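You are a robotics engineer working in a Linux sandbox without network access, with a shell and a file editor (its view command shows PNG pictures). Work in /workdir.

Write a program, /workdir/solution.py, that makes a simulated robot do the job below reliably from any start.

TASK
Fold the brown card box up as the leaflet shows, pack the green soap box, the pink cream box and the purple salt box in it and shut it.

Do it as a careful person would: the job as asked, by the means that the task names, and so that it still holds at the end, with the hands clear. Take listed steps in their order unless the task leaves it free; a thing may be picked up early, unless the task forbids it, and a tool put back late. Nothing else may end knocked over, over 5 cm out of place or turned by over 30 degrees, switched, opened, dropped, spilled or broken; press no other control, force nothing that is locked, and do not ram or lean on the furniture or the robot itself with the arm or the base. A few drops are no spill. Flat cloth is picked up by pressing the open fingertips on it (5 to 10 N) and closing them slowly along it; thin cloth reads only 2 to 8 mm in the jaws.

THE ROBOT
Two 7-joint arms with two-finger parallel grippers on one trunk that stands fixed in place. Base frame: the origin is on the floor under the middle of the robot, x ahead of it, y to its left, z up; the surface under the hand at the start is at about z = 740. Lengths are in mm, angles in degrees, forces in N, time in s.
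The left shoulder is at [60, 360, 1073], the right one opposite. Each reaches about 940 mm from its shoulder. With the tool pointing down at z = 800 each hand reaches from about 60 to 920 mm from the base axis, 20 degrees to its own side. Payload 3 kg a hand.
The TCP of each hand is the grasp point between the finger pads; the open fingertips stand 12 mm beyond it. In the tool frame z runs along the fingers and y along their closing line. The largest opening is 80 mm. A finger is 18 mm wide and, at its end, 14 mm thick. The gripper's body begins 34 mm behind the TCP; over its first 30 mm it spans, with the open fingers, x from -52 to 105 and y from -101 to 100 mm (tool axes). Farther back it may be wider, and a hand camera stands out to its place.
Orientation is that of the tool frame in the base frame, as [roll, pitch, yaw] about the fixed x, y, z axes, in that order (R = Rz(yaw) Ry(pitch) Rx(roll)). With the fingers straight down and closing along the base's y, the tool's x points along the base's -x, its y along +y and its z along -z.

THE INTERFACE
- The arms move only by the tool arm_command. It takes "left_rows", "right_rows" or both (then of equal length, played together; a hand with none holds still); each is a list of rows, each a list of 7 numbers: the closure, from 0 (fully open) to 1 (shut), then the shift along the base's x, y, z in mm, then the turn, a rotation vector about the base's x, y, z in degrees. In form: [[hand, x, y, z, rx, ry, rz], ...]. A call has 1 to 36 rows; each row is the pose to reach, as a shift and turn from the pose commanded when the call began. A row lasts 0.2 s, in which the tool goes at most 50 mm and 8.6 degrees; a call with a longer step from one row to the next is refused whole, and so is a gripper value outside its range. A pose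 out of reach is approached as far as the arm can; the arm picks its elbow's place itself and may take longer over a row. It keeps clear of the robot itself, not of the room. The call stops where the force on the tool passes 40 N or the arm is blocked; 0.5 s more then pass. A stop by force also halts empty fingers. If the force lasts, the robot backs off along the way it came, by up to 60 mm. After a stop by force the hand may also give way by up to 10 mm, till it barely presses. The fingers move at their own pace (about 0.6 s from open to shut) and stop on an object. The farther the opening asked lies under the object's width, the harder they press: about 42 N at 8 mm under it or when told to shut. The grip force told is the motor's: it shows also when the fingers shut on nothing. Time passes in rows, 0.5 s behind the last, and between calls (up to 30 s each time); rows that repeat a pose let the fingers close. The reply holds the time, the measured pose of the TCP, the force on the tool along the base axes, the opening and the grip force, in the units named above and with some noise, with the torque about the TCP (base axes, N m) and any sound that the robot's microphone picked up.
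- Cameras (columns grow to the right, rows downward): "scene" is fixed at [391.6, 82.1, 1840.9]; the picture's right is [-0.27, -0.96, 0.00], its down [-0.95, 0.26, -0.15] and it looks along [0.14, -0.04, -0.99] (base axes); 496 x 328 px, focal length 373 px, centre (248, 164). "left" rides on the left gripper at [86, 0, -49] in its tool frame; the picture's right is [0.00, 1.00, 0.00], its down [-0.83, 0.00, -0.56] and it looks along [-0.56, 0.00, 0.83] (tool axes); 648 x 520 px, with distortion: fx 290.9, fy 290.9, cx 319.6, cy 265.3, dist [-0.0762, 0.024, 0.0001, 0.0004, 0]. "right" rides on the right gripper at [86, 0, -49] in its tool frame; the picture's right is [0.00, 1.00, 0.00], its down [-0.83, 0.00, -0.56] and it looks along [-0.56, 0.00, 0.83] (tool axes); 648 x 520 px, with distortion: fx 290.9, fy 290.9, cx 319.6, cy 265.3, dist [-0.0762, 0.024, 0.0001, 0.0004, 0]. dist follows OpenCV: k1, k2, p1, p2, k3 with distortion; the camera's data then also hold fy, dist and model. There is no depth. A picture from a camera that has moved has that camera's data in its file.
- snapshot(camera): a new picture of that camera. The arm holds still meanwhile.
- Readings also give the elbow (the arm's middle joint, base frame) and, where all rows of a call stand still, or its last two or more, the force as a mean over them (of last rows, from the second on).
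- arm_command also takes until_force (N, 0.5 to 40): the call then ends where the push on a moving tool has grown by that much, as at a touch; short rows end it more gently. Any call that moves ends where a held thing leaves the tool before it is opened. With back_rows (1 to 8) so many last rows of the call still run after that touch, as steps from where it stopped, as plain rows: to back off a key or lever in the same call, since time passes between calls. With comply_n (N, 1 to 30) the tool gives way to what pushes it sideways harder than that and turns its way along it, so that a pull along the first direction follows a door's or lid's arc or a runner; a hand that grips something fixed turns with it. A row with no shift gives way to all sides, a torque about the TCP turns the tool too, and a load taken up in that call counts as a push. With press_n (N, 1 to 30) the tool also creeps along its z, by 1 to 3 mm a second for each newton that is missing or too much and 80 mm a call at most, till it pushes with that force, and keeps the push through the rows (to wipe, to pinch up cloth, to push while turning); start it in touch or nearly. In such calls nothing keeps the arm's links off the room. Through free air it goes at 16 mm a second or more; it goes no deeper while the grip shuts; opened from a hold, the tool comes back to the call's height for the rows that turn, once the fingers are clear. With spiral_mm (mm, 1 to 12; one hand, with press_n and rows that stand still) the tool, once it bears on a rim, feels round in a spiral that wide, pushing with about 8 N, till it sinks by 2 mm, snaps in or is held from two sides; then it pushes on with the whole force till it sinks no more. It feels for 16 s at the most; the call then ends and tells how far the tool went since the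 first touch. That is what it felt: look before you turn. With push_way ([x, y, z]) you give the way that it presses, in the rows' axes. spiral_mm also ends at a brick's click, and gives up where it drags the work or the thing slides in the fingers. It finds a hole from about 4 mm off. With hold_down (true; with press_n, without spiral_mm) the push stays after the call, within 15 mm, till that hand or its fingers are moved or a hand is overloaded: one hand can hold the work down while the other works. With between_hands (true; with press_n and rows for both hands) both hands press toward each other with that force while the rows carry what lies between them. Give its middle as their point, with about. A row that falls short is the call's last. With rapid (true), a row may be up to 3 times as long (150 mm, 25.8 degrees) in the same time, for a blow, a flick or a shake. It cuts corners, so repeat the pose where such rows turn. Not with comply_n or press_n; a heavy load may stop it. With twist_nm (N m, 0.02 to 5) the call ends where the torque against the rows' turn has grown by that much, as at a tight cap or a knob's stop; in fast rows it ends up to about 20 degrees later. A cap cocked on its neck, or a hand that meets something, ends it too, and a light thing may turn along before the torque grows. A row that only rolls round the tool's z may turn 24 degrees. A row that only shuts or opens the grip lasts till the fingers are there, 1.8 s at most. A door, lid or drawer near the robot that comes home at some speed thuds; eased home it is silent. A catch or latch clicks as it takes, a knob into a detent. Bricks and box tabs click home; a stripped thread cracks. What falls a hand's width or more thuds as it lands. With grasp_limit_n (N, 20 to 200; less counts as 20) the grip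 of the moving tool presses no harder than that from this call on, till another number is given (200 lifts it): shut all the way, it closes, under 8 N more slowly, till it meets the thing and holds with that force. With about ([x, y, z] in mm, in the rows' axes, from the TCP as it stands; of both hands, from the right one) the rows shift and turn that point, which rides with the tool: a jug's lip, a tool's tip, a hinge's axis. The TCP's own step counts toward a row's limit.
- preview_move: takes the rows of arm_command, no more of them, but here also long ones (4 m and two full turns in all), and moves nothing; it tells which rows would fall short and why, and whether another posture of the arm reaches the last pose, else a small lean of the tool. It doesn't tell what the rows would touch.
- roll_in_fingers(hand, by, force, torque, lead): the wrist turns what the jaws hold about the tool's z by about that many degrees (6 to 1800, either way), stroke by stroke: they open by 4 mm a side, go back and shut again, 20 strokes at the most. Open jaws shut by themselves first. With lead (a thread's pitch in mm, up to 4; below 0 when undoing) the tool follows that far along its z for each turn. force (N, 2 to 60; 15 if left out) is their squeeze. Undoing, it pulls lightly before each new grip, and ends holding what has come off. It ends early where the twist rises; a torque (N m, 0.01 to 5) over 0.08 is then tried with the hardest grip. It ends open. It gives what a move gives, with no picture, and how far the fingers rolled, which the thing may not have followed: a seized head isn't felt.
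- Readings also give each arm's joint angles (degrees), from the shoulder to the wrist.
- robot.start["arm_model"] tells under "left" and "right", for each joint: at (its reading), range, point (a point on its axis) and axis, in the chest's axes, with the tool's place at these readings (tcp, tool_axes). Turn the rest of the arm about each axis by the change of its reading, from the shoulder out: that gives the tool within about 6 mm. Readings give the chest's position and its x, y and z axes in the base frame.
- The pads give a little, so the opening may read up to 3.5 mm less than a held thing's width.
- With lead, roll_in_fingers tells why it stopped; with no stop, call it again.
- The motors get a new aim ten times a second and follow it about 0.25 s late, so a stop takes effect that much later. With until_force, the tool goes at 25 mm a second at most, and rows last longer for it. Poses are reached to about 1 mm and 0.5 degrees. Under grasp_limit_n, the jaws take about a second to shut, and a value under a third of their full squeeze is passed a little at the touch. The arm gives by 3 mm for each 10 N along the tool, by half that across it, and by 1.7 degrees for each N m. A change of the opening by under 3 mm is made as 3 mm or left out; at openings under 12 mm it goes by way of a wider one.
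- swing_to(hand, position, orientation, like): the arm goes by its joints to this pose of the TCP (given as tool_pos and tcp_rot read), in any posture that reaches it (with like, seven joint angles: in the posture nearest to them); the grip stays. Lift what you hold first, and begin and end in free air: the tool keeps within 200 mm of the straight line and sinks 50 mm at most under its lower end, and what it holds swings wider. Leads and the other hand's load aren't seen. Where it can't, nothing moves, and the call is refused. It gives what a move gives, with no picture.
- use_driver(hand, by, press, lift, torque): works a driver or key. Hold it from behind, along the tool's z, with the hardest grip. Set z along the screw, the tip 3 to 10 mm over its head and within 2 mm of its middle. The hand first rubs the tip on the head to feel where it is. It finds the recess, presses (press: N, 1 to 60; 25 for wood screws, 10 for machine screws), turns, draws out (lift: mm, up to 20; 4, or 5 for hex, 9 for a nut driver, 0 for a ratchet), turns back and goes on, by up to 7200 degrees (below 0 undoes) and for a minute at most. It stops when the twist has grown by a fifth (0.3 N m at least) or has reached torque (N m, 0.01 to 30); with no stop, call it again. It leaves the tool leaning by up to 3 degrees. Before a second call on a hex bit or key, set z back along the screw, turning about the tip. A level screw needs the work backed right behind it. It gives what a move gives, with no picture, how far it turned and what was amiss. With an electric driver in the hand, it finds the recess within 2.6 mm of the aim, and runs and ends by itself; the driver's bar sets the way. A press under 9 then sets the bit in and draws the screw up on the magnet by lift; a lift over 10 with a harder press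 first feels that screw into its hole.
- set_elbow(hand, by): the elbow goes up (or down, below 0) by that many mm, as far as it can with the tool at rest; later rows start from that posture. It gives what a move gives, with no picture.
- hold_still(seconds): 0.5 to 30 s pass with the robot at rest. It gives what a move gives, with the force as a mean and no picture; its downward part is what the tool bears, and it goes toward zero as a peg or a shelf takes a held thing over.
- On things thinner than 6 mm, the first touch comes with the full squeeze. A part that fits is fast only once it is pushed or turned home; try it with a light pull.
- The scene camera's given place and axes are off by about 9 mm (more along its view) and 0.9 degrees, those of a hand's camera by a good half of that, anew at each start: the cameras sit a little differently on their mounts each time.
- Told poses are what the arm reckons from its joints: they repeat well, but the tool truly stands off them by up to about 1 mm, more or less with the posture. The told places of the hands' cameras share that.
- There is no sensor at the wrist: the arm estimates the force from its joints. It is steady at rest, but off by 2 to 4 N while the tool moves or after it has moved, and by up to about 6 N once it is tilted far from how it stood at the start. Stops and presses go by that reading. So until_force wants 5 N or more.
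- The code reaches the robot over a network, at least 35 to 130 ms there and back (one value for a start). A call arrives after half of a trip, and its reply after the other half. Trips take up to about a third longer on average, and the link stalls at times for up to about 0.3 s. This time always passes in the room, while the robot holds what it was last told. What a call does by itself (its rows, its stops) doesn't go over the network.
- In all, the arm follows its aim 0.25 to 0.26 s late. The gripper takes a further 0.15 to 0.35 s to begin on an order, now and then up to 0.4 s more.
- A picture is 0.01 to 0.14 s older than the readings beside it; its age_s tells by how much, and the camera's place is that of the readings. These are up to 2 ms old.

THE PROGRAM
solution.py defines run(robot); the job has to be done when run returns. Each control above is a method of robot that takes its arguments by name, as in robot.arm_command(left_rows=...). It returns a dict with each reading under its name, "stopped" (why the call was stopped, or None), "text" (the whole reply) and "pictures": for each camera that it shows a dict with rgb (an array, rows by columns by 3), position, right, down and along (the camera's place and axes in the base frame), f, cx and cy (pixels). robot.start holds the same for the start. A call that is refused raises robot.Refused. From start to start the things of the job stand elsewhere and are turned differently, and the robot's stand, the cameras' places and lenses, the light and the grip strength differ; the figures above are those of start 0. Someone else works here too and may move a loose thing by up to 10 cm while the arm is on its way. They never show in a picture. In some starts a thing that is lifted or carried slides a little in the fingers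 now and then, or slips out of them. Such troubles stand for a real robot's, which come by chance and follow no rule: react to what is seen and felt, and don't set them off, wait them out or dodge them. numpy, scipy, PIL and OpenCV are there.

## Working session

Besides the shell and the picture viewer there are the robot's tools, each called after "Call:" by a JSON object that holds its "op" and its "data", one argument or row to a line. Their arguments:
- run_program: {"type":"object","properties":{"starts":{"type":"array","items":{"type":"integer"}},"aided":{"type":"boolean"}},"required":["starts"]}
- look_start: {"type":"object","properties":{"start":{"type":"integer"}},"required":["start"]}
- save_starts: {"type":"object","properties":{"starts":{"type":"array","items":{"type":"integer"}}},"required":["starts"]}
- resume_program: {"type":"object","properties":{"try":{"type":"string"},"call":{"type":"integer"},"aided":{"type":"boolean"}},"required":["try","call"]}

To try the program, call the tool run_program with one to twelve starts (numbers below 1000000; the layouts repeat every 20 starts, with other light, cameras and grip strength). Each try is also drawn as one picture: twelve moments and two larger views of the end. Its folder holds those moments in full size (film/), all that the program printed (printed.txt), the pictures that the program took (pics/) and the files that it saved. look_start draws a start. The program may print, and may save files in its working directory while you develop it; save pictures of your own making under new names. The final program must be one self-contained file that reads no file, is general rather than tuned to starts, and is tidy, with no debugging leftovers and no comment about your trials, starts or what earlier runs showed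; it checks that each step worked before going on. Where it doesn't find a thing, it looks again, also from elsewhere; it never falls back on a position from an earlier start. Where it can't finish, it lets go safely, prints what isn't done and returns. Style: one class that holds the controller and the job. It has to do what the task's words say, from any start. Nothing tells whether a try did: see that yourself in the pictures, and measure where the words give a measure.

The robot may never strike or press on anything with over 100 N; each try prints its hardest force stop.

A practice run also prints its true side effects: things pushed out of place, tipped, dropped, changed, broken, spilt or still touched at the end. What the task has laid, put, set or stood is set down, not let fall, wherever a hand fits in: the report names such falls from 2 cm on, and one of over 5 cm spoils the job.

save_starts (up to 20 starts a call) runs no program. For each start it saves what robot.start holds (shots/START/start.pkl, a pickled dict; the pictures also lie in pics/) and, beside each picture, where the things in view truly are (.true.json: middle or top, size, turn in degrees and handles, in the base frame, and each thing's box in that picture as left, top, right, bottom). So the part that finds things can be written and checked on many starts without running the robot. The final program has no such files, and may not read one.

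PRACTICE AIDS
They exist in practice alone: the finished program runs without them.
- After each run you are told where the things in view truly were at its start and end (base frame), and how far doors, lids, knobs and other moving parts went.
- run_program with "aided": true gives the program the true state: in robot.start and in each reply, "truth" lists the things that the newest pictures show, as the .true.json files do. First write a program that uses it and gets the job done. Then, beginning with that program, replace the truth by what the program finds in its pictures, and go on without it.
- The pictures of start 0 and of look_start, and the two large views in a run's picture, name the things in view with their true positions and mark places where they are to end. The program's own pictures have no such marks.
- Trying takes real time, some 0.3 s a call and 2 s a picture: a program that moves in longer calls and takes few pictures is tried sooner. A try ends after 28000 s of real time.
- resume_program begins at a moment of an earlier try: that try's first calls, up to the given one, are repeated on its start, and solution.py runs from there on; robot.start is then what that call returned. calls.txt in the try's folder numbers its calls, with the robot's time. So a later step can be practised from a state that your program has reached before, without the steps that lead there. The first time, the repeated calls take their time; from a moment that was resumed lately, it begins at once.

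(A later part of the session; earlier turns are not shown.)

```bash
cd /workdir; cat dev/harness.py; cat tools/sumlog.py; ls runs | tail -30
```

```text
# ======================= dev harness
import json, pickle, sys, traceback, time
SHORT={'left side':('side',-1),'right side':('side',1),'left front ear':('front ear',-1),'right front ear':('front ear',1),'left back ear':('back ear',-1),'right back ear':('back ear',1),'front wall':'front','wall top':'top','inner wall':'inner','back wall':'back','lid':'lid','left lid wing':('wing',-1),'right lid wing':('wing',1),'lid flap':'flap'}
def sh(k): return k if isinstance(k,str) else ''.join(w[0] for w in k[0].split())+'NF'[k[1]>0]
def log(*a): open('log.txt','a').write(' '.join(map(str,a))+'\n')
fm=lambda v,d=0:','.join(f'{x:.{d}f}' for x in v)
class Proxy:
    def __init__(s,r): s._r=r; s.n=0; s.start=r.start; s.Refused=r.Refused; s.T={}; s.seen={}; s.p=None; s.fresh=set(); s.t=r.start['t']
    def __getattr__(s,k):
        def f(**a):
            s.n+=1; o=getattr(s._r,k)(**a); p=s.p; s.fresh=set(); ch=''; s.t=o.get('t',s.t)
            for t in o.get('truth') or []:
                n=t['name']; s.T[n]=t; s.fresh.add(n); q=SHORT.get(n.replace('brown card box ',''))
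                if q and abs(t['now']-s.seen.get(n,0))>1.4: s.seen[n]=t['now']; ch+=f" {sh(q)}={t['now']:.0f}"
                elif 'size' in t and 'centre' in t and 'yaw' in t:
                    v=np.r_[t['centre'],t['yaw'],t['tilt']]
                    if np.abs(v-s.seen.get(n,0)).max()>1.4: s.seen[n]=v; ch+=f" {n.split()[0]}@{fm(v)}"
            fr=sys._getframe(1)
            while fr.f_code.co_name in ('move','go','grip','wait','look','<listcomp>'): fr=fr.f_back
            m=f"{s.n} [{s.t:.0f}] {fr.f_code.co_name}:{fr.f_lineno}"
            if k=='snapshot': m+=' snap '+a['camera']
            else:
                for h in (LEFT,RIGHT):
                    F=spin(-p.box[2]).apply(o[h+'_ft_force'])
                    if h+'_rows' in a or np.linalg.norm(F)>8:
                        tip=p.local(vec(*o[h+'_tool_pos'])+Rotation.from_euler('xyz',o[h+'_tcp_rot'],degrees=True).apply((0,0,12)))
                        m+=f" {h[0].upper()} {fm(tip,1)} F{fm(F)} g{o[h+'_finger_gap']:.1f}"
                open('joints.txt','a').write(json.dumps([s.n,o['left_joint angles'],o['right_joint angles']])+'\n')
                ex=[l for l in o['text'].split('\n') if l.strip() and not l.replace('left','right').startswith(('t:','chest','right_tool','right_tcp','right_ft','right_mean','right_wrist','right_finger_gap','right_grip_f','right_joint','right_elbow','right joints','stops so'))]
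                ch+=' '+' | '.join('TOUCH' if 'as was asked' in l else l[:230] for l in ex)
            log(m+ch); return o
        return f
class Dev(BoxPacker):
    def state(s): return pickle.loads(pickle.dumps({**{k:v for k,v in s.__dict__.items() if k not in('robot','reading','rim_points','marks','skip')},'n':s.robot.n,'t':s.robot.t,'sig':s.reading['left_tool_pos']+s.reading['right_tool_pos']}))
    def truth_err(s):
        T,fresh=s.robot.T,s.robot.fresh
        if 'brown card box' not in fresh: return ''
        b=T['brown card box']; A=[(0,0)]; B=[b['centre'][:2]]
        for k,q in {'left side':(-86.5,0),'right side':(86.5,0),'front wall':(0,-91.5),'back wall':(0,91.5)}.items():
            if 'brown card box '+k in fresh: A.append(q); B.append(T['brown card box '+k]['pivot'][:2])
        A=vec(*A)@[1,1j]; B=vec(*B)@[1,1j]
        z=((B-B.mean())*np.conj(A-A.mean())).sum()+8000*np.exp(1j*np.radians(b['yaw'])); z/=abs(z); o=B.mean()-z*A.mean()
        s.true=vec(o.real,o.imag,np.degrees(np.angle(z))); e=s.box-s.true; e[:2]=spin(-s.box[2]).apply([*e[:2],0])[:2]
        return 'err '+fm(e,1)
    def tf(s): return {q:s.robot.T['brown card box '+n]['now'] for n,q in SHORT.items() if 'brown card box '+n in s.robot.T}
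    def locate(s,*c,creases=()):
        st=s.state(); r='LOST'; t=time.process_time()
        try: r=super().locate(*c,creases=creases); return r
        finally:
            e=s.truth_err(); tf=s.tf()
            log('   LOCATE',r if r=='LOST' else f'moved {r:.1f}',fm(s.box,1),e,*[f"{sh(k)} {s.folds[k]:.0f}/{tf.get(k,999):.0f}" for k in dict.fromkeys([*s.bending,*creases])],f'{time.process_time()-t:.1f}s')
            pickle.dump(dict(st=st,cams=c,creases=creases,true=s.__dict__.get('true') if e else None,tf=tf,end=s.robot.n),open('looks.pkl','ab'))
    def find_carton(s,v,kind):
        c=super().find_carton(v,kind); t=s.robot.T.get(CARTONS[kind][0])
        if sys._getframe(1).f_code.co_name=='seek':
            log('   CARTON',kind,c and f"{fm(c.place)} local {fm(s.local(c.place),1)} yaw {c.yaw:.0f} h{c.size[2]:.0f} mis {c.misfit:.2f}",c and t and f"err {fm(c.place[:2]-t['centre'][:2],1)} {(c.yaw-t['yaw']+90)%180-90:.1f}")
            pickle.dump(dict(st=s.state(),kind=kind,true=t,end=s.robot.n),open('cartons.pkl','ab'))
        return c
    def plan(s,st):
        p=super().plan(st); log('   PLAN',p,f'slack {s.slack((s.box if p is None else p)[None],st)[0]:.0f}'); return p
    def survey(s):
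        super().survey(); log('   SURVEY',fm(s.box,1),s.truth_err(),'leaflet',s.leaflet,{k:fm(v,1) for k,v in s.mounts.items()},{k:fm(c.place) for k,c in s.cartons.items()})
    def withdraw(s):
        log('   TROUBLE',sys.exc_info()[1]); s.troubles=s.__dict__.get('troubles',0)+1
        if s.troubles>MAXT: raise SystemExit
        super().withdraw()
    def attempt(s,name,step):
        if s.skip and name!=s.skip: return True
        s.skip=None
        if name==UNTIL: raise SystemExit
        s.marks[name]=s.state(); pickle.dump(s.marks,open('marks.pkl','wb')); log('---',name,f'(call {s.robot.n})')
        return super().attempt(name,step)
def run(robot):
    r=Proxy(robot); p=Dev(r); r.p=p; p.marks={}; p.skip=None
    if RESUME:
        sig=vec(*robot.start['left_tool_pos'],*robot.start['right_tool_pos'])
        name,st=min(((n,pickle.loads(bytes.fromhex(h))) for n,h in RESUME),key=lambda x:np.abs(sig-x[1]['sig']).sum())
        r.n=st.pop('n'); st.pop('t'); st.pop('sig'); st.pop('troubles',0); p.__dict__.update(st); p.skip=name; p.wait(0.5)
    try: p.run()
    except SystemExit: print('dev stop')
    except Exception: print(traceback.format_exc()[-700:]); log(traceback.format_exc())
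    if r.T:
        try:
            for c in (LEFT,RIGHT): r.snapshot(camera=c)
        except Exception: pass
        log('END',*[f'{sh(k)}={v:.0f}' for k,v in p.tf().items()])
"sumlog.py RUN [all]: troubles and worst vision errors per step"
import sys,glob,re,numpy as np
S={}
for f in sorted(glob.glob(f'/workdir/runs/{sys.argv[1]}*/log.txt')):
    st=''; n=f.split('/')[-2].split('start')[1]; end=''
    for l in open(f):
        l=l.rstrip()
        if l.startswith('---'): st=l[4:].split(' (')[0].replace('the ',''); S.setdefault(st,[])
        elif 'LOCATE' in l:
            m=re.search(r'err (\S+)',l); cr=re.findall(r'(\w+) (-?\d+)/(-?\d+)',l)
            S[st].append((n,np.array(eval(m[1])) if m else None,cr,'LOST' in l))
        elif re.search('TROUBLE|out of reach|leant|passed its|thud|Error|left the',l): print(n,st,'|',l.strip()[:260])
        elif l.startswith('END'): print(n,l)
if len(sys.argv)>2:
  for st,R in S.items():
    E=[(n,e) for n,e,_,lost in R if e is not None and not lost]
    if not R: continue
    o=f'{st[:22]:22s}'
    if E:
        A=np.array([e for n,e in E]); o+=f' mean {A.mean(0).round(1)} max '+' '.join(f'{A[np.abs(A[:,i]).argmax(),i]:.1f}({E[np.abs(A[:,i]).argmax()][0]})' for i in range(3))
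    C={}
    for n,e,cr,lost in R:
        for k,a,b in cr:
            if b!='999': C.setdefault(k,[]).append((int(a)-int(b),int(b)))
    for k,v in C.items(): v=np.array(v); o+=f' {k} {v[:,1].min()}..{v[:,1].max()} e{v[:,0].min()}..{v[:,0].max()}'
    print(o)
049_start33
049_start37
049_start39
050_start21
050_start24
051_start41
051_start44
051_start47
051_start51
051_start52
051_start53
051_start54
051_start55
051_start56
051_start57
051_start58
051_start59
052_start56
052_start60
052_start62
052_start63
052_start64
052_start65
052_start66
052_start68
052_start71
052_start75
052_start77
052_start79
053_start79
```

```bash
cd /workdir; cat src/c_vision.py src/d_room.py
```

```text
    # ------------------------------------------------------------------ pictures

    def view_of(self, camera, picture):
        """Class every pixel by its colour against the table's, which cancels the camera's cast."""
        light = np.log(cv2.GaussianBlur(picture["rgb"].astype(np.float32), (0, 0), 0.8) + 4)
        red, green, blue = np.moveaxis(light, 2, 0)
        warm, tint = red - blue, green - (red + blue) / 2
        if camera not in self.cast:
            bluest = (warm < np.percentile(warm, 8) + 0.1) & (green > 3.7)
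            self.cast[camera] = np.median(warm[bluest]), np.median(tint[bluest])
        warm, tint = warm - self.cast[camera][0], tint - self.cast[camera][1]
        classes = np.select(
            [(warm < 0.15) & (np.abs(tint) < 0.08), (warm > 0.56) & (np.abs(tint - 0.04) < 0.1),
             (tint > 0.085) & (warm < 0.55), (tint < -0.09) & (warm > 0.42),
             (tint < -0.09) & (warm < 0.33)], [TABLE, BROWN, GREEN, PINK, PURPLE], OTHER).astype(np.uint8)
        return SimpleNamespace(
            camera=camera, warm=warm, light=light.mean(2), classes=classes, position=vec(*picture["position"]),
            axes=np.array([picture[axis] for axis in ("right", "down", "along")], float),
            focal=vec(picture["f"], picture.get("fy", picture["f"])), centre=vec(picture["cx"], picture["cy"]),
            distortion=picture.get("dist", (0, 0, 0, 0, 0)))

    def look(self, camera):
        return self.view_of(camera, self.robot.snapshot(camera=camera)["pictures"][camera])

    def eye(self, view):
        """The camera's position and axes, corrected for how it sits on its mount."""
        mount = self.mounts[view.camera]
        turn = Rotation.from_rotvec(mount[3:], degrees=True).as_matrix()
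        return view.position + mount[:3] @ view.axes, turn @ view.axes

    def project(self, view, points):
        """Pixels of base-frame points; what is out of the lens's range goes far outside the picture."""
        position, axes = self.eye(view)
        local = (points - position) @ axes.T
        depth = np.maximum(local[..., 2], np.hypot(local[..., 0], local[..., 1]) / 2.5 + 1e-6)
        x, y = local[..., 0] / depth, local[..., 1] / depth
        k1, k2, p1, p2, k3 = view.distortion
        r2 = np.minimum(x * x + y * y, 2.6)
        radial = 1 + r2 * (k1 + r2 * (k2 + r2 * k3))
        bent = (x * radial + 2 * p1 * x * y + p2 * (r2 + 2 * x * x), y * radial + 2 * p2 * x * y + p1 * (r2 + 2 * y * y))
        return np.stack(bent, -1) * view.focal + view.centre

    @staticmethod
    def sample(image, pixels, smooth=False):
        pixels = pixels.astype(np.float32)
        return cv2.remap(image, pixels[..., 0], pixels[..., 1], cv2.INTER_LINEAR if smooth else cv2.INTER_NEAREST)

    def from_above(self, view):
        """The view's classes on the top-down map."""
        cells = MAP_CORNER + CELL * np.moveaxis(np.indices(MAP_SHAPE), 0, -1)
        return self.sample(view.classes, self.project(view, np.dstack([cells, np.full(MAP_SHAPE, self.table)])))

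    @staticmethod
    def match(evidence, shapes_at, yaws, around=None):
        """Best (x, y, yaw) and score of a pattern on a map; shapes_at(yaw) lists weighted polygons."""
        half, best = 110, (-np.inf, None)
        padded = cv2.copyMakeBorder(evidence.astype(np.float32), half, half, half, half, cv2.BORDER_CONSTANT)
        cells = MAP_CORNER + CELL * np.moveaxis(np.indices(MAP_SHAPE), 0, -1)
        barred = False if around is None else np.linalg.norm(cells - around[:2], axis=2) > 160
        for yaw in yaws:
            pattern = np.zeros((2 * half + 1,) * 2, np.float32)
            for polygon, weight in shapes_at(yaw):
                corners = np.round(polygon[:, 1::-1] / CELL + half).astype(np.int32)
                cv2.fillPoly(pattern, [corners], max(weight, 0) or weight)
            score = np.where(barred, -np.inf, cv2.matchTemplate(padded, pattern, cv2.TM_CCORR) / np.abs(pattern).sum())
            cell = np.unravel_index(score.argmax(), MAP_SHAPE)
            if score[cell] > best[0]:
                best = score[cell], vec(*cells[cell], yaw)
        return best[1], best[0]

    # ------------------------------------------------------------------ the box in pictures

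    def world(self, points):
        return spin(self.box[2]).apply(points) + (*self.box[:2], self.table)

    def local(self, points):
        return spin(-self.box[2]).apply(points - vec(*self.box[:2], self.table))

    def placements(self):
        """For each panel, the turn and shift that take it from the flat blank to its place in the box frame."""
        placed = {None: (np.eye(3), np.zeros(3))}
        for name, (parent, point, axis, _) in PANELS.items():
            turn = Rotation.from_rotvec(vec(*axis, 0) * self.folds[name], degrees=True).as_matrix()
            point, (outer_turn, outer_shift) = vec(*point, CARD / 2), placed[parent]
            placed[name] = outer_turn @ turn, outer_turn @ (point - turn @ point) + outer_shift
        return placed

    def rim(self):
        """Points along all panel edges in the box frame, with each one's edge direction and panel normal."""
        placed, parts = self.placements(), []
        for name, (points, directions) in self.rim_points.items():
            turn, shift = placed[name]
            parts.append((points @ turn.T + shift, directions @ turn.T, np.tile(turn[:, 2], (len(points), 1))))
        return [np.concatenate(part) for part in zip(*parts)]

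    @staticmethod
    def along_outline(outline):
        corners = np.c_[outline, np.full(len(outline), CARD / 2)]
        points, directions = [], []
        for start, end in zip(corners, np.roll(corners, -1, 0)):
            length = np.linalg.norm(end - start)
            for way in np.linspace(3, length - 3, int(length / 6)) if length > 12 else ():
                points.append(start + (end - start) * way / length)
                directions.append((end - start) / length)
        return np.array(points), np.array(directions)

    def silhouette(self, view):
        """Mask of the pixels that the box covers, as it is believed to stand."""
        mask, placed = np.zeros(view.classes.shape, np.uint8), self.placements()
        for name, (_, _, _, outline) in PANELS.items():
            turn, shift = placed[name]
            corners = np.array(outline)
            dense = np.linspace(corners, np.roll(corners, -1, 0), 8, endpoint=False).transpose(1, 0, 2).reshape(-1, 2)
            for face in (0, CARD):
                pixels = self.project(view, self.world(np.c_[dense, np.full(len(dense), face)] @ turn.T + shift))
                cv2.fillPoly(mask, [np.round(pixels * 8).astype(np.int32)], 1, shift=3)
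        return mask

    def edges(self, view, span):
        """Pair rim points on the silhouette with the card-to-table edge found within span pixels."""
        points, directions, normals = self.rim()
        pixels = self.project(view, self.world(points))
        tangent = self.project(view, self.world(points + directions)) - pixels
        length = np.linalg.norm(tangent, axis=1, keepdims=True)
        across = tangent[:, ::-1] * (1, -1) / np.maximum(length, 1e-6)
        lift = self.project(view, self.world(points + normals * CARD / 2)) - pixels
        index = np.tile(np.arange(len(points)), 2)
        outward = np.concatenate([across, -across])
        face = np.sign((lift[index] * outward).sum(1, keepdims=True))
        start = pixels[index] + face * lift[index]
        covered = self.sample(self.silhouette(view), start[:, None] + outward[:, None] * vec(2, 4, 7)[:, None])
        steps = np.arange(-span - 4, span + 4.1, 0.5)
        lines = start[:, None] + outward[:, None] * steps[:, None]
        warm, classes = self.sample(view.warm, lines, smooth=True), self.sample(view.classes, lines)
        inner, outer = warm[:, 1:-15], warm[:, 15:-1]
        level = (inner + outer) / 2
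        crossing = ((classes[:, 1:-15] == BROWN) & (classes[:, 15:-1] == TABLE)
                    & (warm[:, 8:-8] >= level) & (warm[:, 9:-7] < level))
        nearest = np.where(crossing, np.abs(steps[8:-8]), np.inf).argmin(1)
        row = np.arange(len(index))
        before, after = warm[row, nearest + 8], warm[row, nearest + 9]
        offset = steps[nearest + 8] + 0.5 * (before - level[row, nearest]) / np.maximum(before - after, 1e-6)
        keep = crossing.any(1) & ~covered.any(1) & (length[index, 0] > 0.15)
        return index[keep], face[keep] * CARD / 2, (start + outward * offset[:, None])[keep], outward[keep]

    def fit(self, views, creases=(), calibrate=False, spans=(14, 7, 3)):
        """Lay the box's outline on its edges in the views; gives the number of edge points that agree.

        The box's pose and the named creases are free; with calibrate also the cameras' mounts.
        """
        cameras = sorted({view.camera for view in views}) if calibrate else []
        guess = vec(*self.box, *[self.folds[name] for name in creases],
                    *[value for camera in cameras for value in self.mounts[camera]])
        prior = np.r_[guess[:3 + len(creases)], np.zeros(6 * len(cameras))]
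        spread = vec(20, 20, 8, *[10] * len(creases), *[4, 4, 4, 0.5, 0.5, 0.5] * len(cameras))

        def adopt(values):
            self.box = values[:3].copy()
            self.folds.update(zip(creases, values[3:]))
            self.mounts.update(zip(cameras, values[3 + len(creases):].reshape(-1, 6).copy()))

        def misses(values):
            adopt(values)
            points, _, normals = self.rim()
            return np.concatenate([
                ((self.project(view, self.world(points[index] + face * normals[index])) - found) * outward).sum(1)
                for view, (index, face, found, outward) in zip(views, pairs)])

        def residuals(values):
            miss = misses(values) / (span / 4)
            return np.r_[np.sign(miss) * np.sqrt(np.log1p(miss ** 2)), (values - prior) / spread]

        for span in spans:
            pairs = [self.edges(view, span) for view in views]
            if sum(len(pair[0]) for pair in pairs) < 15:
                return 0
            guess = least_squares(residuals, guess, x_scale=np.minimum(spread, 1), max_nfev=15).x
            agreeing = int((np.abs(misses(guess)) < 1.2).sum())
        return agreeing

    def search(self, views, yaws, around=None):
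        """Find the box roughly, without a good guess, by matching its shadow on the table from the first view."""
        maps = np.array([self.from_above(view) for view in views])
        evidence = np.sign((maps == BROWN).sum(0) - (maps == TABLE).sum(0))
        placed, eye = self.placements(), self.eye(views[0])[0] - (*self.box[:2], self.table)
        panels = [np.c_[outline, np.full(len(outline), CARD)] @ placed[name][0].T + placed[name][1]
                  for name, (_, _, _, outline) in PANELS.items()]

        def shapes_at(yaw):
            turned = [spin(yaw).apply(panel) for panel in panels]
            shadows = [eye + (p - eye) * eye[2] / np.maximum(eye[2] - p[:, 2:], 0.3 * eye[2]) for p in turned]
            margins = [(p + 25 * vec(cos(a), sin(a), 0), -1) for p in shadows for a in range(0, 360, 45)]
            return margins + [(p, 1) for p in shadows]

        self.box, score = self.match(evidence, shapes_at, yaws, around)
        return score

    def over_table(self, view):
        """Mask of the pixels that look at the table top; the floor beyond it is as brown as card."""
        rows, columns = np.indices(view.classes.shape)[:, ::4, ::4]
        ground = self.on_level(view, np.dstack([columns, rows]), self.table)
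        mask = (self.inside_table(ground) > 0).astype(np.uint8)
        return cv2.resize(mask, view.classes.shape[::-1], interpolation=cv2.INTER_NEAREST)

    def on_level(self, view, pixels, height):
        """Where the rays through the pixels meet a level plane."""
        position, axes = self.eye(view)
        bent = flat = (pixels - view.centre) / view.focal
        for _ in range(3):
            r2 = (flat ** 2).sum(-1, keepdims=True)
            flat = bent / (1 + r2 * (view.distortion[0] + r2 * view.distortion[1]))
        rays = flat @ axes[:2] + axes[2]
        return position + rays * (height - position[2]) / np.minimum(rays[..., 2:], -0.01)

    def gauge(self, views, creases):
        """Find creases that stand far from their expected angles by trying the silhouette on the views."""
        evidence = []
        for view in views:  # card apart from the box, as drawn on the leaflet, does not count
            card = (view.classes == BROWN) & self.over_table(view)
            _, labels = cv2.connectedComponents(card)
            shares = np.bincount(labels[(card & self.silhouette(view)) > 0], minlength=labels.max() + 1)
            evidence.append((shares > 0.1 * shares.max())[labels] - 3.0 * (view.classes == TABLE))
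        for name in creases:
            expected, scores = self.folds[name], {}
            for angle in (expected, *range(-30, 121, 10)):
                self.folds[name] = angle
                scores[angle] = sum(seen[self.silhouette(view) > 0].sum() for view, seen in zip(views, evidence))
                scores[angle] -= 100 * (angle != expected) + 4 * abs(angle - expected)
            self.folds[name] = max(scores, key=scores.get)

    def agrees(self, views):
        """Whether the views show card, and no bare table, where the box is believed to be."""
        seen = np.concatenate([view.classes[cv2.erode(self.silhouette(view), np.ones((7, 7))) > 0] for view in views])
        return (seen == TABLE).sum() < 0.015 * (seen == BROWN).sum()

    def locate(self, *cameras, creases=()):
        """Update the box's pose and the named creases from new pictures; gives how far the box has moved."""
        views, creases = [self.look(camera) for camera in cameras], list(dict.fromkeys([*self.bending, *creases]))
        box, folds = self.box.copy(), dict(self.folds)
        for effort in range(3):
            self.box, self.folds = box.copy(), dict(folds)
            if effort:
                wider = [self.look("scene")] * (effort - 1) + views
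                self.search(wider, box[2] + np.arange(-48, 49, 3), around=box)
                self.fit(wider, spans=(16, 8))
            self.fit(views)
            self.gauge(views, creases)
            if self.fit(views, creases, spans=(10, 5, 3)) >= 25 and self.agrees(views):
                return np.linalg.norm((self.box - box) * (1, 1, 2))
        self.box, self.folds = box, folds
        raise RuntimeError("the box is not seen where it was")

    # ------------------------------------------------------------------ the room and the cartons

    def map_room(self, views):
        """Find the table's outline and the leaflet's foot from where bare table is seen."""
        cells = MAP_CORNER + CELL * np.moveaxis(np.indices(MAP_SHAPE), 0, -1)
        maps = np.array([self.from_above(view) for view in views])
        bare = cv2.morphologyEx((maps == TABLE).any(0).astype(np.uint8), cv2.MORPH_OPEN, np.ones((3, 3)))
        clear = bare | (maps > BROWN).any(0)
        for _, _, _, outline in PANELS.values():
            corners = (self.world(np.c_[outline, np.zeros(len(outline))])[:, :2] - MAP_CORNER) / CELL
            cv2.fillPoly(clear, [np.round(corners[:, ::-1]).astype(np.int32)], 1)
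        clear = cv2.morphologyEx(clear, cv2.MORPH_CLOSE, np.ones((3, 3)))
        _, labels, stats, _ = cv2.connectedComponentsWithStats(clear)
        self.table_edges = ConvexHull(cells[(labels == 1 + stats[1:, cv2.CC_STAT_AREA].argmax()) & (bare > 0)]).equations

        def shapes_at(yaw):
            half = LEAFLET_WIDTH / 2
            return [(spin(yaw).apply([(-m, -half - m, 0), (-m, half + m, 0), (60, half + m, 0), (60, -half - m, 0)]), weight)
                    for m, weight in ((40, -1), (0, 1))]

        leaflet, score = self.match(1.0 - 2 * clear, shapes_at, range(-40, 41, 2))
        self.leaflet = leaflet if score > 0.6 else None

    def inside_table(self, points):
        return -(points[..., :2] @ self.table_edges[:, :2].T + self.table_edges[:, 2]).max(-1)

    def find_carton(self, view, kind):
        """Fit the carton's block, lying on one of its long faces, to its outline in the view; None if not seen."""
        colour = cv2.morphologyEx((view.classes == kind).astype(np.uint8), cv2.MORPH_OPEN, np.ones((3, 3)))
        count, labels, stats, _ = cv2.connectedComponentsWithStats(
            cv2.morphologyEx(colour * self.over_table(view), cv2.MORPH_CLOSE, np.ones((13, 13))))
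        if count < 2 or stats[1:, cv2.CC_STAT_AREA].max() < 120:
            return None
        blob = (labels == 1 + stats[1:, cv2.CC_STAT_AREA].argmax()).astype(np.uint8)
        pale = (view.classes == OTHER) & (view.light > np.median(view.light[blob > 0]))
        pale = cv2.morphologyEx(pale.astype(np.uint8), cv2.MORPH_OPEN, np.ones((3, 3)))
        for _ in range(int(blob.sum() ** 0.5 / 2)):  # glare and white print belong to the carton
            blob |= cv2.dilate(blob, np.ones((5, 5))) & pale
        pixels = np.argwhere(blob)[:, ::-1]
        directions = vec(cos(np.arange(0, 360, 7.5)), sin(np.arange(0, 360, 7.5)))
        extent = (pixels @ directions).max(0)
        middle = self.on_level(view, pixels.mean(0), self.table + 14)
        floor = self.table + CARD * (np.abs(self.local(middle)[:2]).max() < 85)
        corners = np.indices((2, 2, 2)).reshape(3, -1).T - vec(0.5, 0.5, 0)

        def misses(values, size):
            outline = self.project(view, spin(values[2]).apply(corners * size) + (*values[:2], floor))
            return np.r_[(outline @ directions).max(0) + values[3] - extent, 3 * values[3]]

        length, width, height = CARTONS[kind][1]
        cost, values, size = min(
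            ((fit.cost * doubt, tuple(fit.x), size)
             for size, doubt in (((length, width, height), 1), ((length, height, width), 2)) for yaw in (0, 60, 120)
             for fit in [least_squares(misses, (*middle[:2], yaw, 0), loss="soft_l1", max_nfev=25, args=(size,))]))
        return SimpleNamespace(place=vec(*values[:2], floor), yaw=values[2], size=vec(*size), misfit=cost / len(extent))

    def note_cartons(self, views):
        """Keep the best sighting of each carton; gives the kinds that were seen."""
        seen = {}
        for kind in CARTONS:
            sightings = [carton for view in views if (carton := self.find_carton(view, kind))]
            if sightings:
                seen[kind] = min(sightings, key=lambda carton: carton.misfit)
        self.cartons.update(seen)
        return list(seen)

    # ------------------------------------------------------------------ where to work

    def clearance(self, points, cartons):
        """Distance from base-frame points to the leaflet and to the cartons."""
        def in_frame(origin, yaw):
            return np.moveaxis((points - origin) @ spin(yaw).as_matrix(), -1, 0)

        gaps = [np.full(points.shape[:-1], np.inf)]
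        if self.leaflet is not None:
            depth, along, height = in_frame((*self.leaflet[:2], self.table), self.leaflet[2])
            gaps.append(np.maximum(np.abs(along) - LEAFLET_WIDTH / 2, height * sin(LEAFLET_LEAN) - depth * cos(LEAFLET_LEAN)))
        for carton in cartons:
            x, y, z = in_frame(carton.place, carton.yaw)
            gaps.append(np.max([np.abs(x) - carton.size[0] / 2, np.abs(y) - carton.size[1] / 2, z - carton.size[2]], 0))
        return np.min(gaps, 0)

    def slack(self, boxes, station):
        """For each pose of the box, the least room that it leaves for the station's work and on the way there."""
        def placed(points, poses=boxes):
            turns = Rotation.from_euler("z", poses[:, 2:], degrees=True).as_matrix()
            return points @ turns.transpose(0, 2, 1) + np.c_[poses[:, :2], np.full(len(poses), self.table)][:, None]

        loose = [carton for carton in self.cartons.values() if carton.place[2] == self.table]
        outline = self.rim()[0][::4] * (1, 1, 0)
        room = [self.inside_table(placed(station.supported)).min(1), self.clearance(placed(outline), loose).min(1)]
        for share in (0.33, 0.67):
            room.append(self.clearance(placed(outline, self.box + share * (boxes - self.box)), loose).min(1) + 15)
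        for hand, point, angles in station.hands:
            room.append(self.clearance(placed(point + attitude(angles).apply(HAND)), loose).min(1))
            tip, flange = np.moveaxis(placed(point + attitude(angles).apply([(0, 0, 0), (0, 0, -219)])), 1, 0)
            axis, outward = (tip - flange) / 219, (flange - SHOULDERS[hand]) * (1, 1, 0)
            outward -= axis * (outward * axis).sum(1, keepdims=True)
            wrist = flange - 88 * outward / np.linalg.norm(outward, axis=1, keepdims=True)
            span = np.linalg.norm(wrist - SHOULDERS[hand], axis=1)
            room += [span - 230, 705 - span]
        return np.min(room, 0)

    def plan(self, station):
        """The pose to take the box to for a stage; None if it is well enough where it is."""
        low, high = station.yaws
        grid = np.meshgrid(np.arange(380, 700, 12), np.arange(-260, 310, 20), np.arange(low, high + 1, 5))
        boxes = np.vstack([self.box, np.reshape(grid, (3, -1)).T])
        away = (boxes - station.best) * (1, 1, 6)
        cost = 0.05 * np.linalg.norm(away, axis=1) - np.minimum(self.slack(boxes, station), 28)
        if low - 3 <= self.box[2] <= high + 3 and cost[0] < cost.min() + 8:
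            return None
        return boxes[1 + cost[1:].argmin()]
```

```bash
cd /workdir/runs; awk '/--- roll/,0' 052_start60/log.txt | cut -c1-190 | head -60; echo ======; awk '/--- roll/,/--- fold the near back/' 052_start62/log.txt | cut -c1-190 | head -40
```

```text
--- roll the inner wall in (call 104)
105 [158] roll_front:848 L 0.5,85.8,3.9 F-5,-0,19 g79.9 R -0.1,-233.8,6.8 F-1,1,-2 g0.0 
106 [160] roll_front:849 L 0.7,86.3,3.7 F-5,1,19 g79.9 R 0.4,-201.5,53.3 F0,-1,-2 g0.0 top=6 front=31 
107 [161] roll_front:850 L 0.7,86.3,3.7 F-5,1,20 g79.9 R 0.3,-168.1,71.1 F-3,-1,-2 g39.8 inner=8 top=13 front=55 sN=85 
108 [163] roll_front:851 L 0.8,86.2,3.7 F-4,-0,20 g79.9 R 0.2,-121.8,52.7 F0,-3,-1 g39.8 top=7 front=89 inner=2 feN=90 feF=90 sF=84 
109 [165] roll_front:853 L 0.8,86.2,3.7 F-4,0,19 g79.9 
110 [167] roll_front:855 L 0.5,85.8,3.7 F-5,2,19 g79.9 R 0.5,-166.0,78.6 F-2,2,-4 g42.8 front=63 feN=85 feF=85 
111 [170] roll_front:856 L 0.5,85.8,3.7 F-4,0,19 g79.9 R 0.3,-83.1,65.8 F-3,-5,1 g42.8 top=45 inner=13 front=91 feN=96 feF=96 sN=83 
112 [171] roll_front:858 L 0.5,85.8,3.7 F-4,0,19 g79.9 R 0.2,-79.5,54.2 F-2,2,6 g43.9 top=62 inner=20 feN=98 feF=98 
113 [172] roll_front:861 L 0.1,230.5,129.5 F1,-3,2 g79.9 inner=22 
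114 [176] roll_front:863 R 0.8,-86.0,34.7 F-2,1,13 g8.8 brown@537,202,742,-11,0 inner=119 feN=90 feF=90 sN=88 sF=88 
115 [179] roll_front:869 R 0.2,-78.0,37.6 F1,3,-1 g29.9 inner=96 top=47 front=87 
--- lock the tabs (call 115)
116 [180] lock_tabs:879 R 0.9,-78.3,18.3 F-3,-0,5 g30.3 brown@537,199,741,-11,0 inner=102 front=89 top=53 
117 [182] lock_tabs:880 R 1.1,-86.0,17.5 F-0,2,4 g8.8 brown@539,201,742,-12,0 front=90 inner=119 top=60 
118 [185] lock_tabs:887 R 1.0,-85.1,17.4 F-7,-5,22 g8.8 
119 [188] lock_tabs:887 R 1.1,-85.0,17.6 F-5,-3,21 g8.8 brown@538,203,741,-11,0 
120 [191] lock_tabs:887 R 1.0,-85.4,17.6 F-6,-5,20 g8.8 
121 [194] lock_tabs:887 R 0.5,-85.4,17.6 F-6,-6,20 g8.8 inner=118 top=62 
122 [197] lock_tabs:888 R 1.0,-83.8,16.8 F-8,-6,24 g16.7 brown@538,200,741,-11,0 inner=104 top=66 
123 [199] lock_tabs:889 R 0.5,-85.5,17.1 F-3,-0,2 g8.8 brown@538,202,742,-11,0 inner=114 
   TROUBLE the tabs did not click home
124 [200] lift_off:625 L 0.6,227.8,154.5 F0,-0,-0 g79.9 
125 [201] lift_off:626 L 0.7,227.7,154.3 F0,-0,-0 g79.9 
126 [203] lift_off:624 R 0.7,-87.8,17.4 F-1,-0,1 g32.0 inner=104 top=61 
127 [204] lift_off:625 R 0.6,-88.0,41.8 F-2,1,-3 g32.0 brown@535,189,753,-11,5 inner=99 front=88 top=50 lid=2 
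128 [205] lift_off:626 R 0.9,-89.0,129.7 F-1,0,-3 g32.3 brown@534,182,823,-11,16 inner=97 top=48 back=2 
129 [207] hover:636 R 0.8,-79.2,139.7 F-0,1,-3 g44.2 brown@539,207,741,-11,0 inner=70 top=36 front=52 feN=84 feF=84 lid=-0 sN=86 sF=86 back=0 
130 [207] locate:476 snap right
   LOCATE moved 4.7 535.5,206.3,-11.5 err -3.1,-1.4,-0.4 0.1s
131 [209] lock_tabs:878 R 0.6,-78.9,72.3 F-1,-0,-1 g44.2 
132 [210] lock_tabs:879 R 1.8,-76.1,60.4 F1,-0,2 g44.5 inner=76 top=42 front=50 sF=87 stopped in row 6 (right hand): the force on the tool passed its limit at 40 N (the readings are from aft
   TROUBLE a move was cut short (stopped in row 6 (right hand): the force on the tool passed its limit at 40 N (the readings are from after the stop); the commanded pose is now the measured 
133 [212] lift_off:625 L -0.5,223.4,178.8 F-1,-1,-2 g79.9 
134 [212] lift_off:626 L -0.4,223.4,178.7 F-1,-1,-1 g79.9 
135 [213] lift_off:625 R 1.3,-75.4,84.4 F-2,1,-4 g44.2 inner=70 top=36 sF=86 
136 [214] lift_off:626 R 1.0,-75.5,128.8 F-1,0,-3 g44.2 
137 [215] hover:636 R -0.4,-79.0,138.7 F-1,1,-3 g44.2 
138 [215] locate:476 snap right
   LOCATE moved 2.6 537.9,206.7,-11.1 err -1.0,-0.7,0.0 0.2s
139 [217] lock_tabs:878 R -0.9,-78.7,71.1 F-2,-0,-2 g44.2 
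140 [219] lock_tabs:879 R 2.1,-74.3,59.5 F1,-1,4 g44.2 brown@541,210,742,-11,0 inner=74 top=45 front=47 feF=86 sN=88 sF=88 stopped in row 6 (right hand): the force on the tool passed its lim
   TROUBLE a move was cut short (stopped in row 6 (right hand): the force on the tool passed its limit at 52 N (the readings are from after the stop); the commanded pose is now the measured 
141 [220] lift_off:625 L -1.1,222.6,204.4 F1,-1,-2 g79.9 
142 [220] lift_off:626 L -1.0,222.5,204.1 F1,-1,-2 g79.9 
143 [222] lift_off:625 R 1.1,-75.1,83.6 F-2,1,-4 g44.2 inner=70 top=36 feF=84 sN=86 sF=86 
144 [223] lift_off:626 R 1.5,-74.9,128.6 F-1,1,-3 g44.2 
145 [224] hover:636 R -1.1,-79.6,139.1 F-1,2,-2 g44.2 
146 [224] locate:476 snap right
   LOCATE moved 2.9 539.0,209.4,-11.1 err -1.7,-1.0,-0.2 0.2s
147 [226] lock_tabs:878 R -0.5,-79.6,70.4 F-0,0,-2 g44.2 
148 [227] lock_tabs:879 R -0.0,-76.7,58.4 F-2,-1,2 g44.2 inner=79 front=45 top=43 feN=87 feF=87 sN=90 sF=90 stopped in row 5 (right hand): the force on the tool passed its limit at 40 N (the
   TROUBLE a move was cut short (stopped in row 5 (right hand): the force on the tool passed its limit at 40 N (the readings are from after the stop); the commanded pose is now the measured 
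149 [228] lift_off:625 L -2.1,219.4,229.3 F-1,-0,-2 g79.9 
150 [229] lift_off:626 L -2.0,219.4,229.2 F-1,0,-2 g79.9 
151 [230] lift_off:625 R -0.1,-77.5,82.2 F-2,0,-3 g44.2 inner=70 top=36 feN=83 feF=84 sN=86 sF=86 
152 [231] lift_off:626 R -0.2,-77.5,128.9 F0,0,-3 g44.2 
153 [232] hover:636 R -0.1,-79.2,139.5 F-0,-1,-1 g44.2 
154 [232] locate:476 snap right
   LOCATE moved 0.7 539.4,209.1,-10.9 err -1.2,-2.0,0.0 0.2s
======
--- roll the inner wall in (call 91)
92 [140] roll_front:848 L 0.5,83.9,3.9 F-5,1,19 g79.9 R 0.5,-234.4,6.4 F-0,1,1 g0.0 
93 [142] roll_front:849 L 0.7,84.4,3.8 F-4,4,19 g79.9 R 0.0,-201.1,53.2 F-3,-2,0 g0.0 inner=4 top=8 front=32 
94 [144] roll_front:850 L 0.7,84.4,3.8 F-5,4,19 g79.9 R 0.5,-168.4,70.9 F-1,-1,0 g40.0 inner=8 top=12 front=56 feF=84 sF=85 
95 [145] roll_front:851 L 0.7,84.4,3.8 F-4,3,19 g79.9 R 0.3,-122.7,51.7 F-3,-4,-0 g39.6 top=7 front=90 inner=2 feN=90 feF=90 sN=85 
96 [148] roll_front:853 L 0.7,84.4,3.8 F-4,3,19 g79.9 
97 [149] roll_front:855 L 0.5,83.9,3.8 F-4,4,19 g79.9 R 0.7,-165.9,78.3 F-2,0,-1 g42.9 front=64 feN=86 feF=85 
98 [152] roll_front:856 L 0.6,83.9,3.8 F-4,3,19 g79.9 R 0.9,-84.2,64.9 F-1,-4,4 g42.5 top=47 inner=13 front=91 feN=96 feF=95 
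99 [153] roll_front:858 L 0.6,83.9,3.8 F-4,3,19 g79.9 R 0.8,-81.2,51.8 F-2,1,6 g43.3 top=73 front=89 
100 [156] roll_front:861 L 1.0,229.3,128.9 F-2,1,-2 g79.9 top=77 inner=12 sN=87 sF=87 
101 [159] roll_front:863 R 1.5,-83.4,37.4 F-2,8,17 g15.9 brown@487,125,741,-1,0 top=93 inner=69 feF=90 feN=90 sF=90 sN=90 
102 [161] roll_front:869 R 0.6,-79.0,36.8 F-1,1,2 g30.0 brown@487,123,741,-1,0 top=88 inner=52 
--- lock the tabs (call 102)
103 [162] lock_tabs:879 R 0.4,-78.9,16.0 F-2,1,2 g30.0 inner=60 top=96 
104 [164] lock_tabs:880 R 0.7,-86.2,16.4 F-2,1,5 g9.2 brown@487,125,742,-1,0 inner=102 top=78 
105 [166] lock_tabs:887 R 0.9,-85.9,15.3 F-5,-3,17 g9.2 inner=100 top=81 heard: click, click
106 [169] lock_tabs:888 R 1.5,-83.9,14.4 F-7,-2,25 g15.5 inner=91 front=90 top=89 
107 [171] lock_tabs:889 R 0.8,-86.3,16.3 F-0,2,0 g9.2 
--- fold the near back ear (call 107)
```

```bash
cd /workdir/runs; cut -c1-190 053_start79/log.txt | head -50; echo =====;  awk '/--- raise the first/,/--- fold the far front/' 052_start60/log.txt | cut -c1-170 | head -60
```

```text
10 [10] run:1244 brown@452,136,741,-2,0 green@511,-344,751,150,0 pink@416,-308,751,109,0 purple@530,-171,751,-20,0 
--- raise the first side (call 10)
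11 [14] hover:636 L -0.3,84.6,130.5 F-1,-2,-0 g80.0 R -30.3,-165.0,150.3 F-1,-0,3 g80.0 
12 [14] locate:476 snap left
13 [14] locate:476 snap right
   LOCATE moved 3.4 454.3,139.5,-2.3 err 1.8,3.4,-0.0 0.3s
14 [16] bear_down:658 L -0.2,84.7,8.9 F-2,-1,-2 g80.0 
15 [17] bear_down:659 L -0.3,84.8,4.7 F-2,-1,-1 g80.0 TOUCH
16 [18] press:671 L -0.2,84.8,4.2 F-4,-2,16 g80.0 
17 [19] press:671 L -0.2,84.8,4.2 F-5,-2,19 g80.0 
18 [20] inspect:645 L -0.2,84.8,4.2 F-5,-2,20 g80.0 R -30.6,-164.9,150.5 F1,1,1 g80.0 
19 [20] locate:476 snap right
   LOCATE moved 0.2 454.4,139.6,-2.4 err 1.9,3.5,-0.1 0.1s
20 [22] peel:739 L -0.4,84.7,4.2 F-6,-3,20 g80.0 R -162.0,-72.0,20.2 F-2,1,3 g0.0 
21 [22] peel:742 L -0.4,84.7,4.2 F-5,-2,20 g80.0 R -162.4,-72.2,7.7 F-2,1,2 g0.0 
22 [24] peel:743 R -162.5,-72.3,1.7 F-1,2,2 g0.0 TOUCH
23 [25] peel:746 R -162.3,-72.3,1.7 F-2,2,3 g0.0 
24 [26] press:671 L -0.4,84.7,3.7 F-4,-0,24 g80.0 
25 [29] peel:753 L 1.9,85.3,3.9 F3,1,20 g80.0 R -132.9,-73.8,44.7 F-14,-5,7 g0.0 brown@457,137,741,-1,0 sN=48 
26 [30] peel:754 L 1.9,85.3,3.9 F3,1,20 g80.0 R -163.1,-72.3,36.6 F-1,2,1 g0.0 sN=20 
27 [30] press:671 L 2.0,85.3,3.9 F-1,2,23 g80.0 
28 [31] press:671 L 2.0,85.3,4.0 F0,2,20 g80.0 
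29 [34] fold_up:773 L -0.4,84.6,4.0 F-0,2,20 g80.0 R -117.0,-71.9,44.2 F-5,4,-2 g0.0 sN=74 
30 [34] fold_up:773 L -0.4,84.6,4.0 F0,2,20 g80.0 R -102.8,-71.7,46.9 F-4,1,1 g0.0 sN=88 
31 [35] fold_up:773 L -0.3,84.4,4.0 F1,1,20 g80.0 R -91.0,-72.3,47.2 F-5,3,0 g0.0 sN=102 
32 [36] fold_up:773 L -0.3,84.4,4.0 F0,1,20 g80.0 R -79.2,-72.1,43.7 F-5,2,2 g0.0 sN=118 
33 [37] fold_up:773 L -0.3,84.4,4.0 F0,1,21 g80.0 R -68.4,-71.9,36.5 F-7,2,2 g0.0 sN=134 
34 [37] fold_up:773 L -0.3,84.4,4.0 F1,1,20 g80.0 R -66.7,-71.9,34.7 F-7,3,5 g0.0 feN=-3 sN=136 beN=-3 
35 [38] fold_up:773 L -0.3,84.4,4.0 F1,1,19 g80.0 R -64.6,-71.7,32.2 F-8,2,8 g0.0 feN=-8 sN=140 beN=-8 
36 [39] fold_up:773 L -0.3,84.4,4.0 F1,1,20 g80.0 R -62.3,-71.9,29.8 F-12,0,9 g0.0 feN=-16 sN=143 beN=-16 
37 [40] fold_up:773 L -0.3,84.4,4.0 F1,1,20 g80.0 R -60.4,-71.6,27.2 F-13,-1,11 g0.0 feN=-25 sN=146 beN=-25 
38 [40] fold_up:773 L -0.3,84.4,4.0 F2,1,19 g80.0 R -58.5,-71.6,24.1 F-15,-1,13 g0.0 feN=-35 sN=150 beN=-35 
39 [46] fold_up:774 L -0.3,84.4,4.0 F1,1,19 g80.0 R -56.9,-71.6,21.2 F-10,2,6 g0.0 feN=-64 sN=157 beN=-64 
40 [48] fold_up:775 L -0.3,84.4,4.0 F1,2,19 g80.0 R -129.3,-72.3,84.1 F-2,0,2 g0.0 feN=-33 sN=92 beN=-33 
41 [50] inspect:645 L -0.4,84.7,4.0 F0,1,20 g80.0 R -29.5,-165.1,149.9 F-2,3,1 g79.6 
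42 [50] locate:476 snap right
   LOCATE moved 2.2 459.6,139.8,-0.8 err 1.9,3.6,0.0 sN 92/92 feN -32/-33 beN -33/-33 0.3s
43 [50] run:1250 snap left
44 [50] run:1250 snap right
END sN=92 sF=0 feN=-33 feF=-0 beN=-33 beF=0 front=-0 top=-0 inner=-0 back=0 lid=0 wN=0 wF=0 flap=0
=====
--- raise the first side (call 9)
10 [15] hover:636 L 0.1,84.7,130.0 F0,-3,-1 g79.9 R -30.5,-165.3,149.6 F-0,-0,-1 g79.9 
11 [15] locate:476 snap left
12 [15] locate:476 snap right
   LOCATE moved 0.4 687.0,137.0,35.3 err 0.7,0.8,0.0 0.2s
13 [17] bear_down:658 L 0.4,84.9,9.3 F-1,-1,1 g79.9 
14 [18] bear_down:659 L 0.0,84.5,4.6 F-1,-1,3 g79.9 TOUCH
15 [19] press:671 L -0.1,84.6,4.3 F-3,0,15 g79.9 
16 [20] press:671 L -0.1,84.6,4.2 F-1,-0,17 g79.9 
17 [20] inspect:645 L -0.1,84.6,4.2 F-1,-0,17 g79.9 R -29.7,-164.9,150.2 F-1,1,-1 g79.9 
18 [20] locate:476 snap right
   LOCATE moved 0.4 687.3,136.9,35.2 err 0.8,0.6,0.1 0.2s
19 [23] peel:739 L -0.4,84.9,4.2 F-2,-0,17 g79.9 R -161.8,-71.9,20.7 F-0,2,-2 g0.0 
20 [23] peel:742 L -0.4,84.9,4.2 F-2,0,17 g79.9 R -162.1,-71.2,7.9 F-1,-0,-2 g0.0 
21 [25] peel:743 R -162.1,-71.2,1.5 F1,1,-0 g0.0 TOUCH
22 [26] peel:746 R -162.1,-71.2,1.5 F1,1,-0 g0.0 
23 [27] press:671 L -0.4,85.1,4.1 F-2,-0,19 g79.9 
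24 [28] press:671 L -0.4,85.2,3.8 F-4,2,26 g79.9 
25 [30] peel:753 L 2.1,85.1,3.9 F0,1,23 g79.9 R -130.9,-75.0,45.6 F-9,-0,2 g0.0 brown@691,139,741,36,0 sN=50 
26 [32] peel:754 L 2.0,85.0,3.9 F1,1,23 g79.9 R -164.0,-72.6,36.8 F1,2,-1 g0.0 sN=20 
27 [32] press:671 L 2.1,85.1,3.9 F-1,1,20 g79.9 
28 [36] fold_up:773 L -0.0,85.1,4.0 F1,-0,19 g79.9 R -55.6,-72.6,28.2 F-9,2,13 g0.0 brown@693,140,741,38,0 feN=-17 sN=144 beN=-17 
29 [41] fold_up:774 L -0.0,85.1,4.0 F0,-0,20 g79.9 R -54.5,-72.9,26.0 F-3,3,10 g0.0 feN=-34 sN=148 beN=-34 
30 [44] fold_up:775 L -0.0,85.1,3.9 F-0,1,20 g79.9 R -130.1,-72.9,85.0 F1,-0,-3 g0.0 feN=-14 beN=-14 sN=86 
31 [45] inspect:645 L -0.4,84.9,3.9 F-0,-0,20 g79.9 R -30.4,-165.4,150.4 F-0,-0,-0 g79.6 
32 [45] locate:476 snap right
   LOCATE moved 5.1 693.1,140.7,37.6 err 0.2,0.5,-0.2 sN 88/86 feN -13/-14 beN -18/-14 0.3s
--- bring the blank within reach (call 32)
   PLAN [536. 200. -10.] slack 24
33 [47] lift_off:624 L -1.0,85.8,3.9 F-0,0,20 g79.9 
34 [48] lift_off:625 L -4.7,87.7,18.7 F-2,0,-0 g79.9 
35 [50] lift_off:626 L -5.7,87.9,129.0 F-3,-1,-2 g79.9 
36 [53] pinch:691 L -30.7,440.9,217.2 F-1,-1,-0 g79.9 
37 [54] hover:636 R -88.6,-30.6,139.1 F-1,0,-1 g39.8 
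38 [54] locate:476 snap right
   LOCATE moved 2.1 691.2,139.8,37.4 err -0.3,0.5,-0.3 0.1s
39 [56] pinch:695 R -88.0,-30.4,23.6 F0,0,-2 g39.8 
40 [58] pinch:696 R -88.1,-30.4,23.4 F1,1,-3 g2.7 brown@690,138,741,37,0 sN=90 
   PLAN [536. 200. -10.] slack 24
41 [59] slide_to:715 R -88.5,-31.3,23.5 F-0,1,-3 g2.7 
42 [62] slide_to:718 R -87.3,-30.8,23.6 F-3,-0,-1 g2.7 brown@535,199,742,-10,0 
43 [64] lift_off:624 R -88.3,-30.6,23.6 F-2,-1,-3 g31.6 sN=86 
44 [65] lift_off:625 R -88.3,-30.5,48.4 F-1,0,-3 g31.6 
45 [67] lift_off:626 R -88.7,-30.7,129.7 F1,-1,-3 g31.6 
46 [70] hover:636 L -0.4,86.3,130.3 F1,-1,0 g79.9 R -29.4,-165.7,149.4 F-2,-0,-2 g79.9 
47 [70] locate:476 snap left
48 [70] locate:476 snap right
   LOCATE moved 1.9 535.1,199.5,-10.1 err 0.5,0.8,-0.2 sN 87/86 0.3s
49 [72] bear_down:658 L 0.5,85.2,8.7 F-1,-1,1 g79.9 
50 [74] bear_down:659 L 0.7,85.1,4.3 F-1,-2,2 g79.9 TOUCH
51 [75] press:671 L 0.7,85.1,3.9 F-2,-2,17 g79.9 
52 [75] inspect:645 L 0.7,85.1,3.9 F-2,-2,16 g79.9 R -30.3,-165.3,149.7 F-1,1,-2 g79.9 
53 [75] locate:476 snap right
   LOCATE moved 0.4 535.4,199.2,-10.0 err 0.7,0.6,-0.2 0.1s
--- raise the second side (call 53)
54 [78] peel:739 L 0.4,85.3,3.9 F-1,-2,16 g79.9 R 161.8,-72.3,20.6 F0,1,1 g0.0 
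55 [79] peel:742 L 0.4,85.3,3.9 F-2,-2,17 g79.9 R 162.1,-72.2,7.6 F-1,2,-1 g0.0 
56 [81] peel:743 R 161.5,-72.6,0.4 F-1,0,-1 g0.0 TOUCH
57 [81] peel:746 R 162.5,-72.2,0.2 F-1,0,-1 g0.0 
58 [82] press:671 L 0.4,85.1,4.0 F-8,-2,24 g79.9 
```

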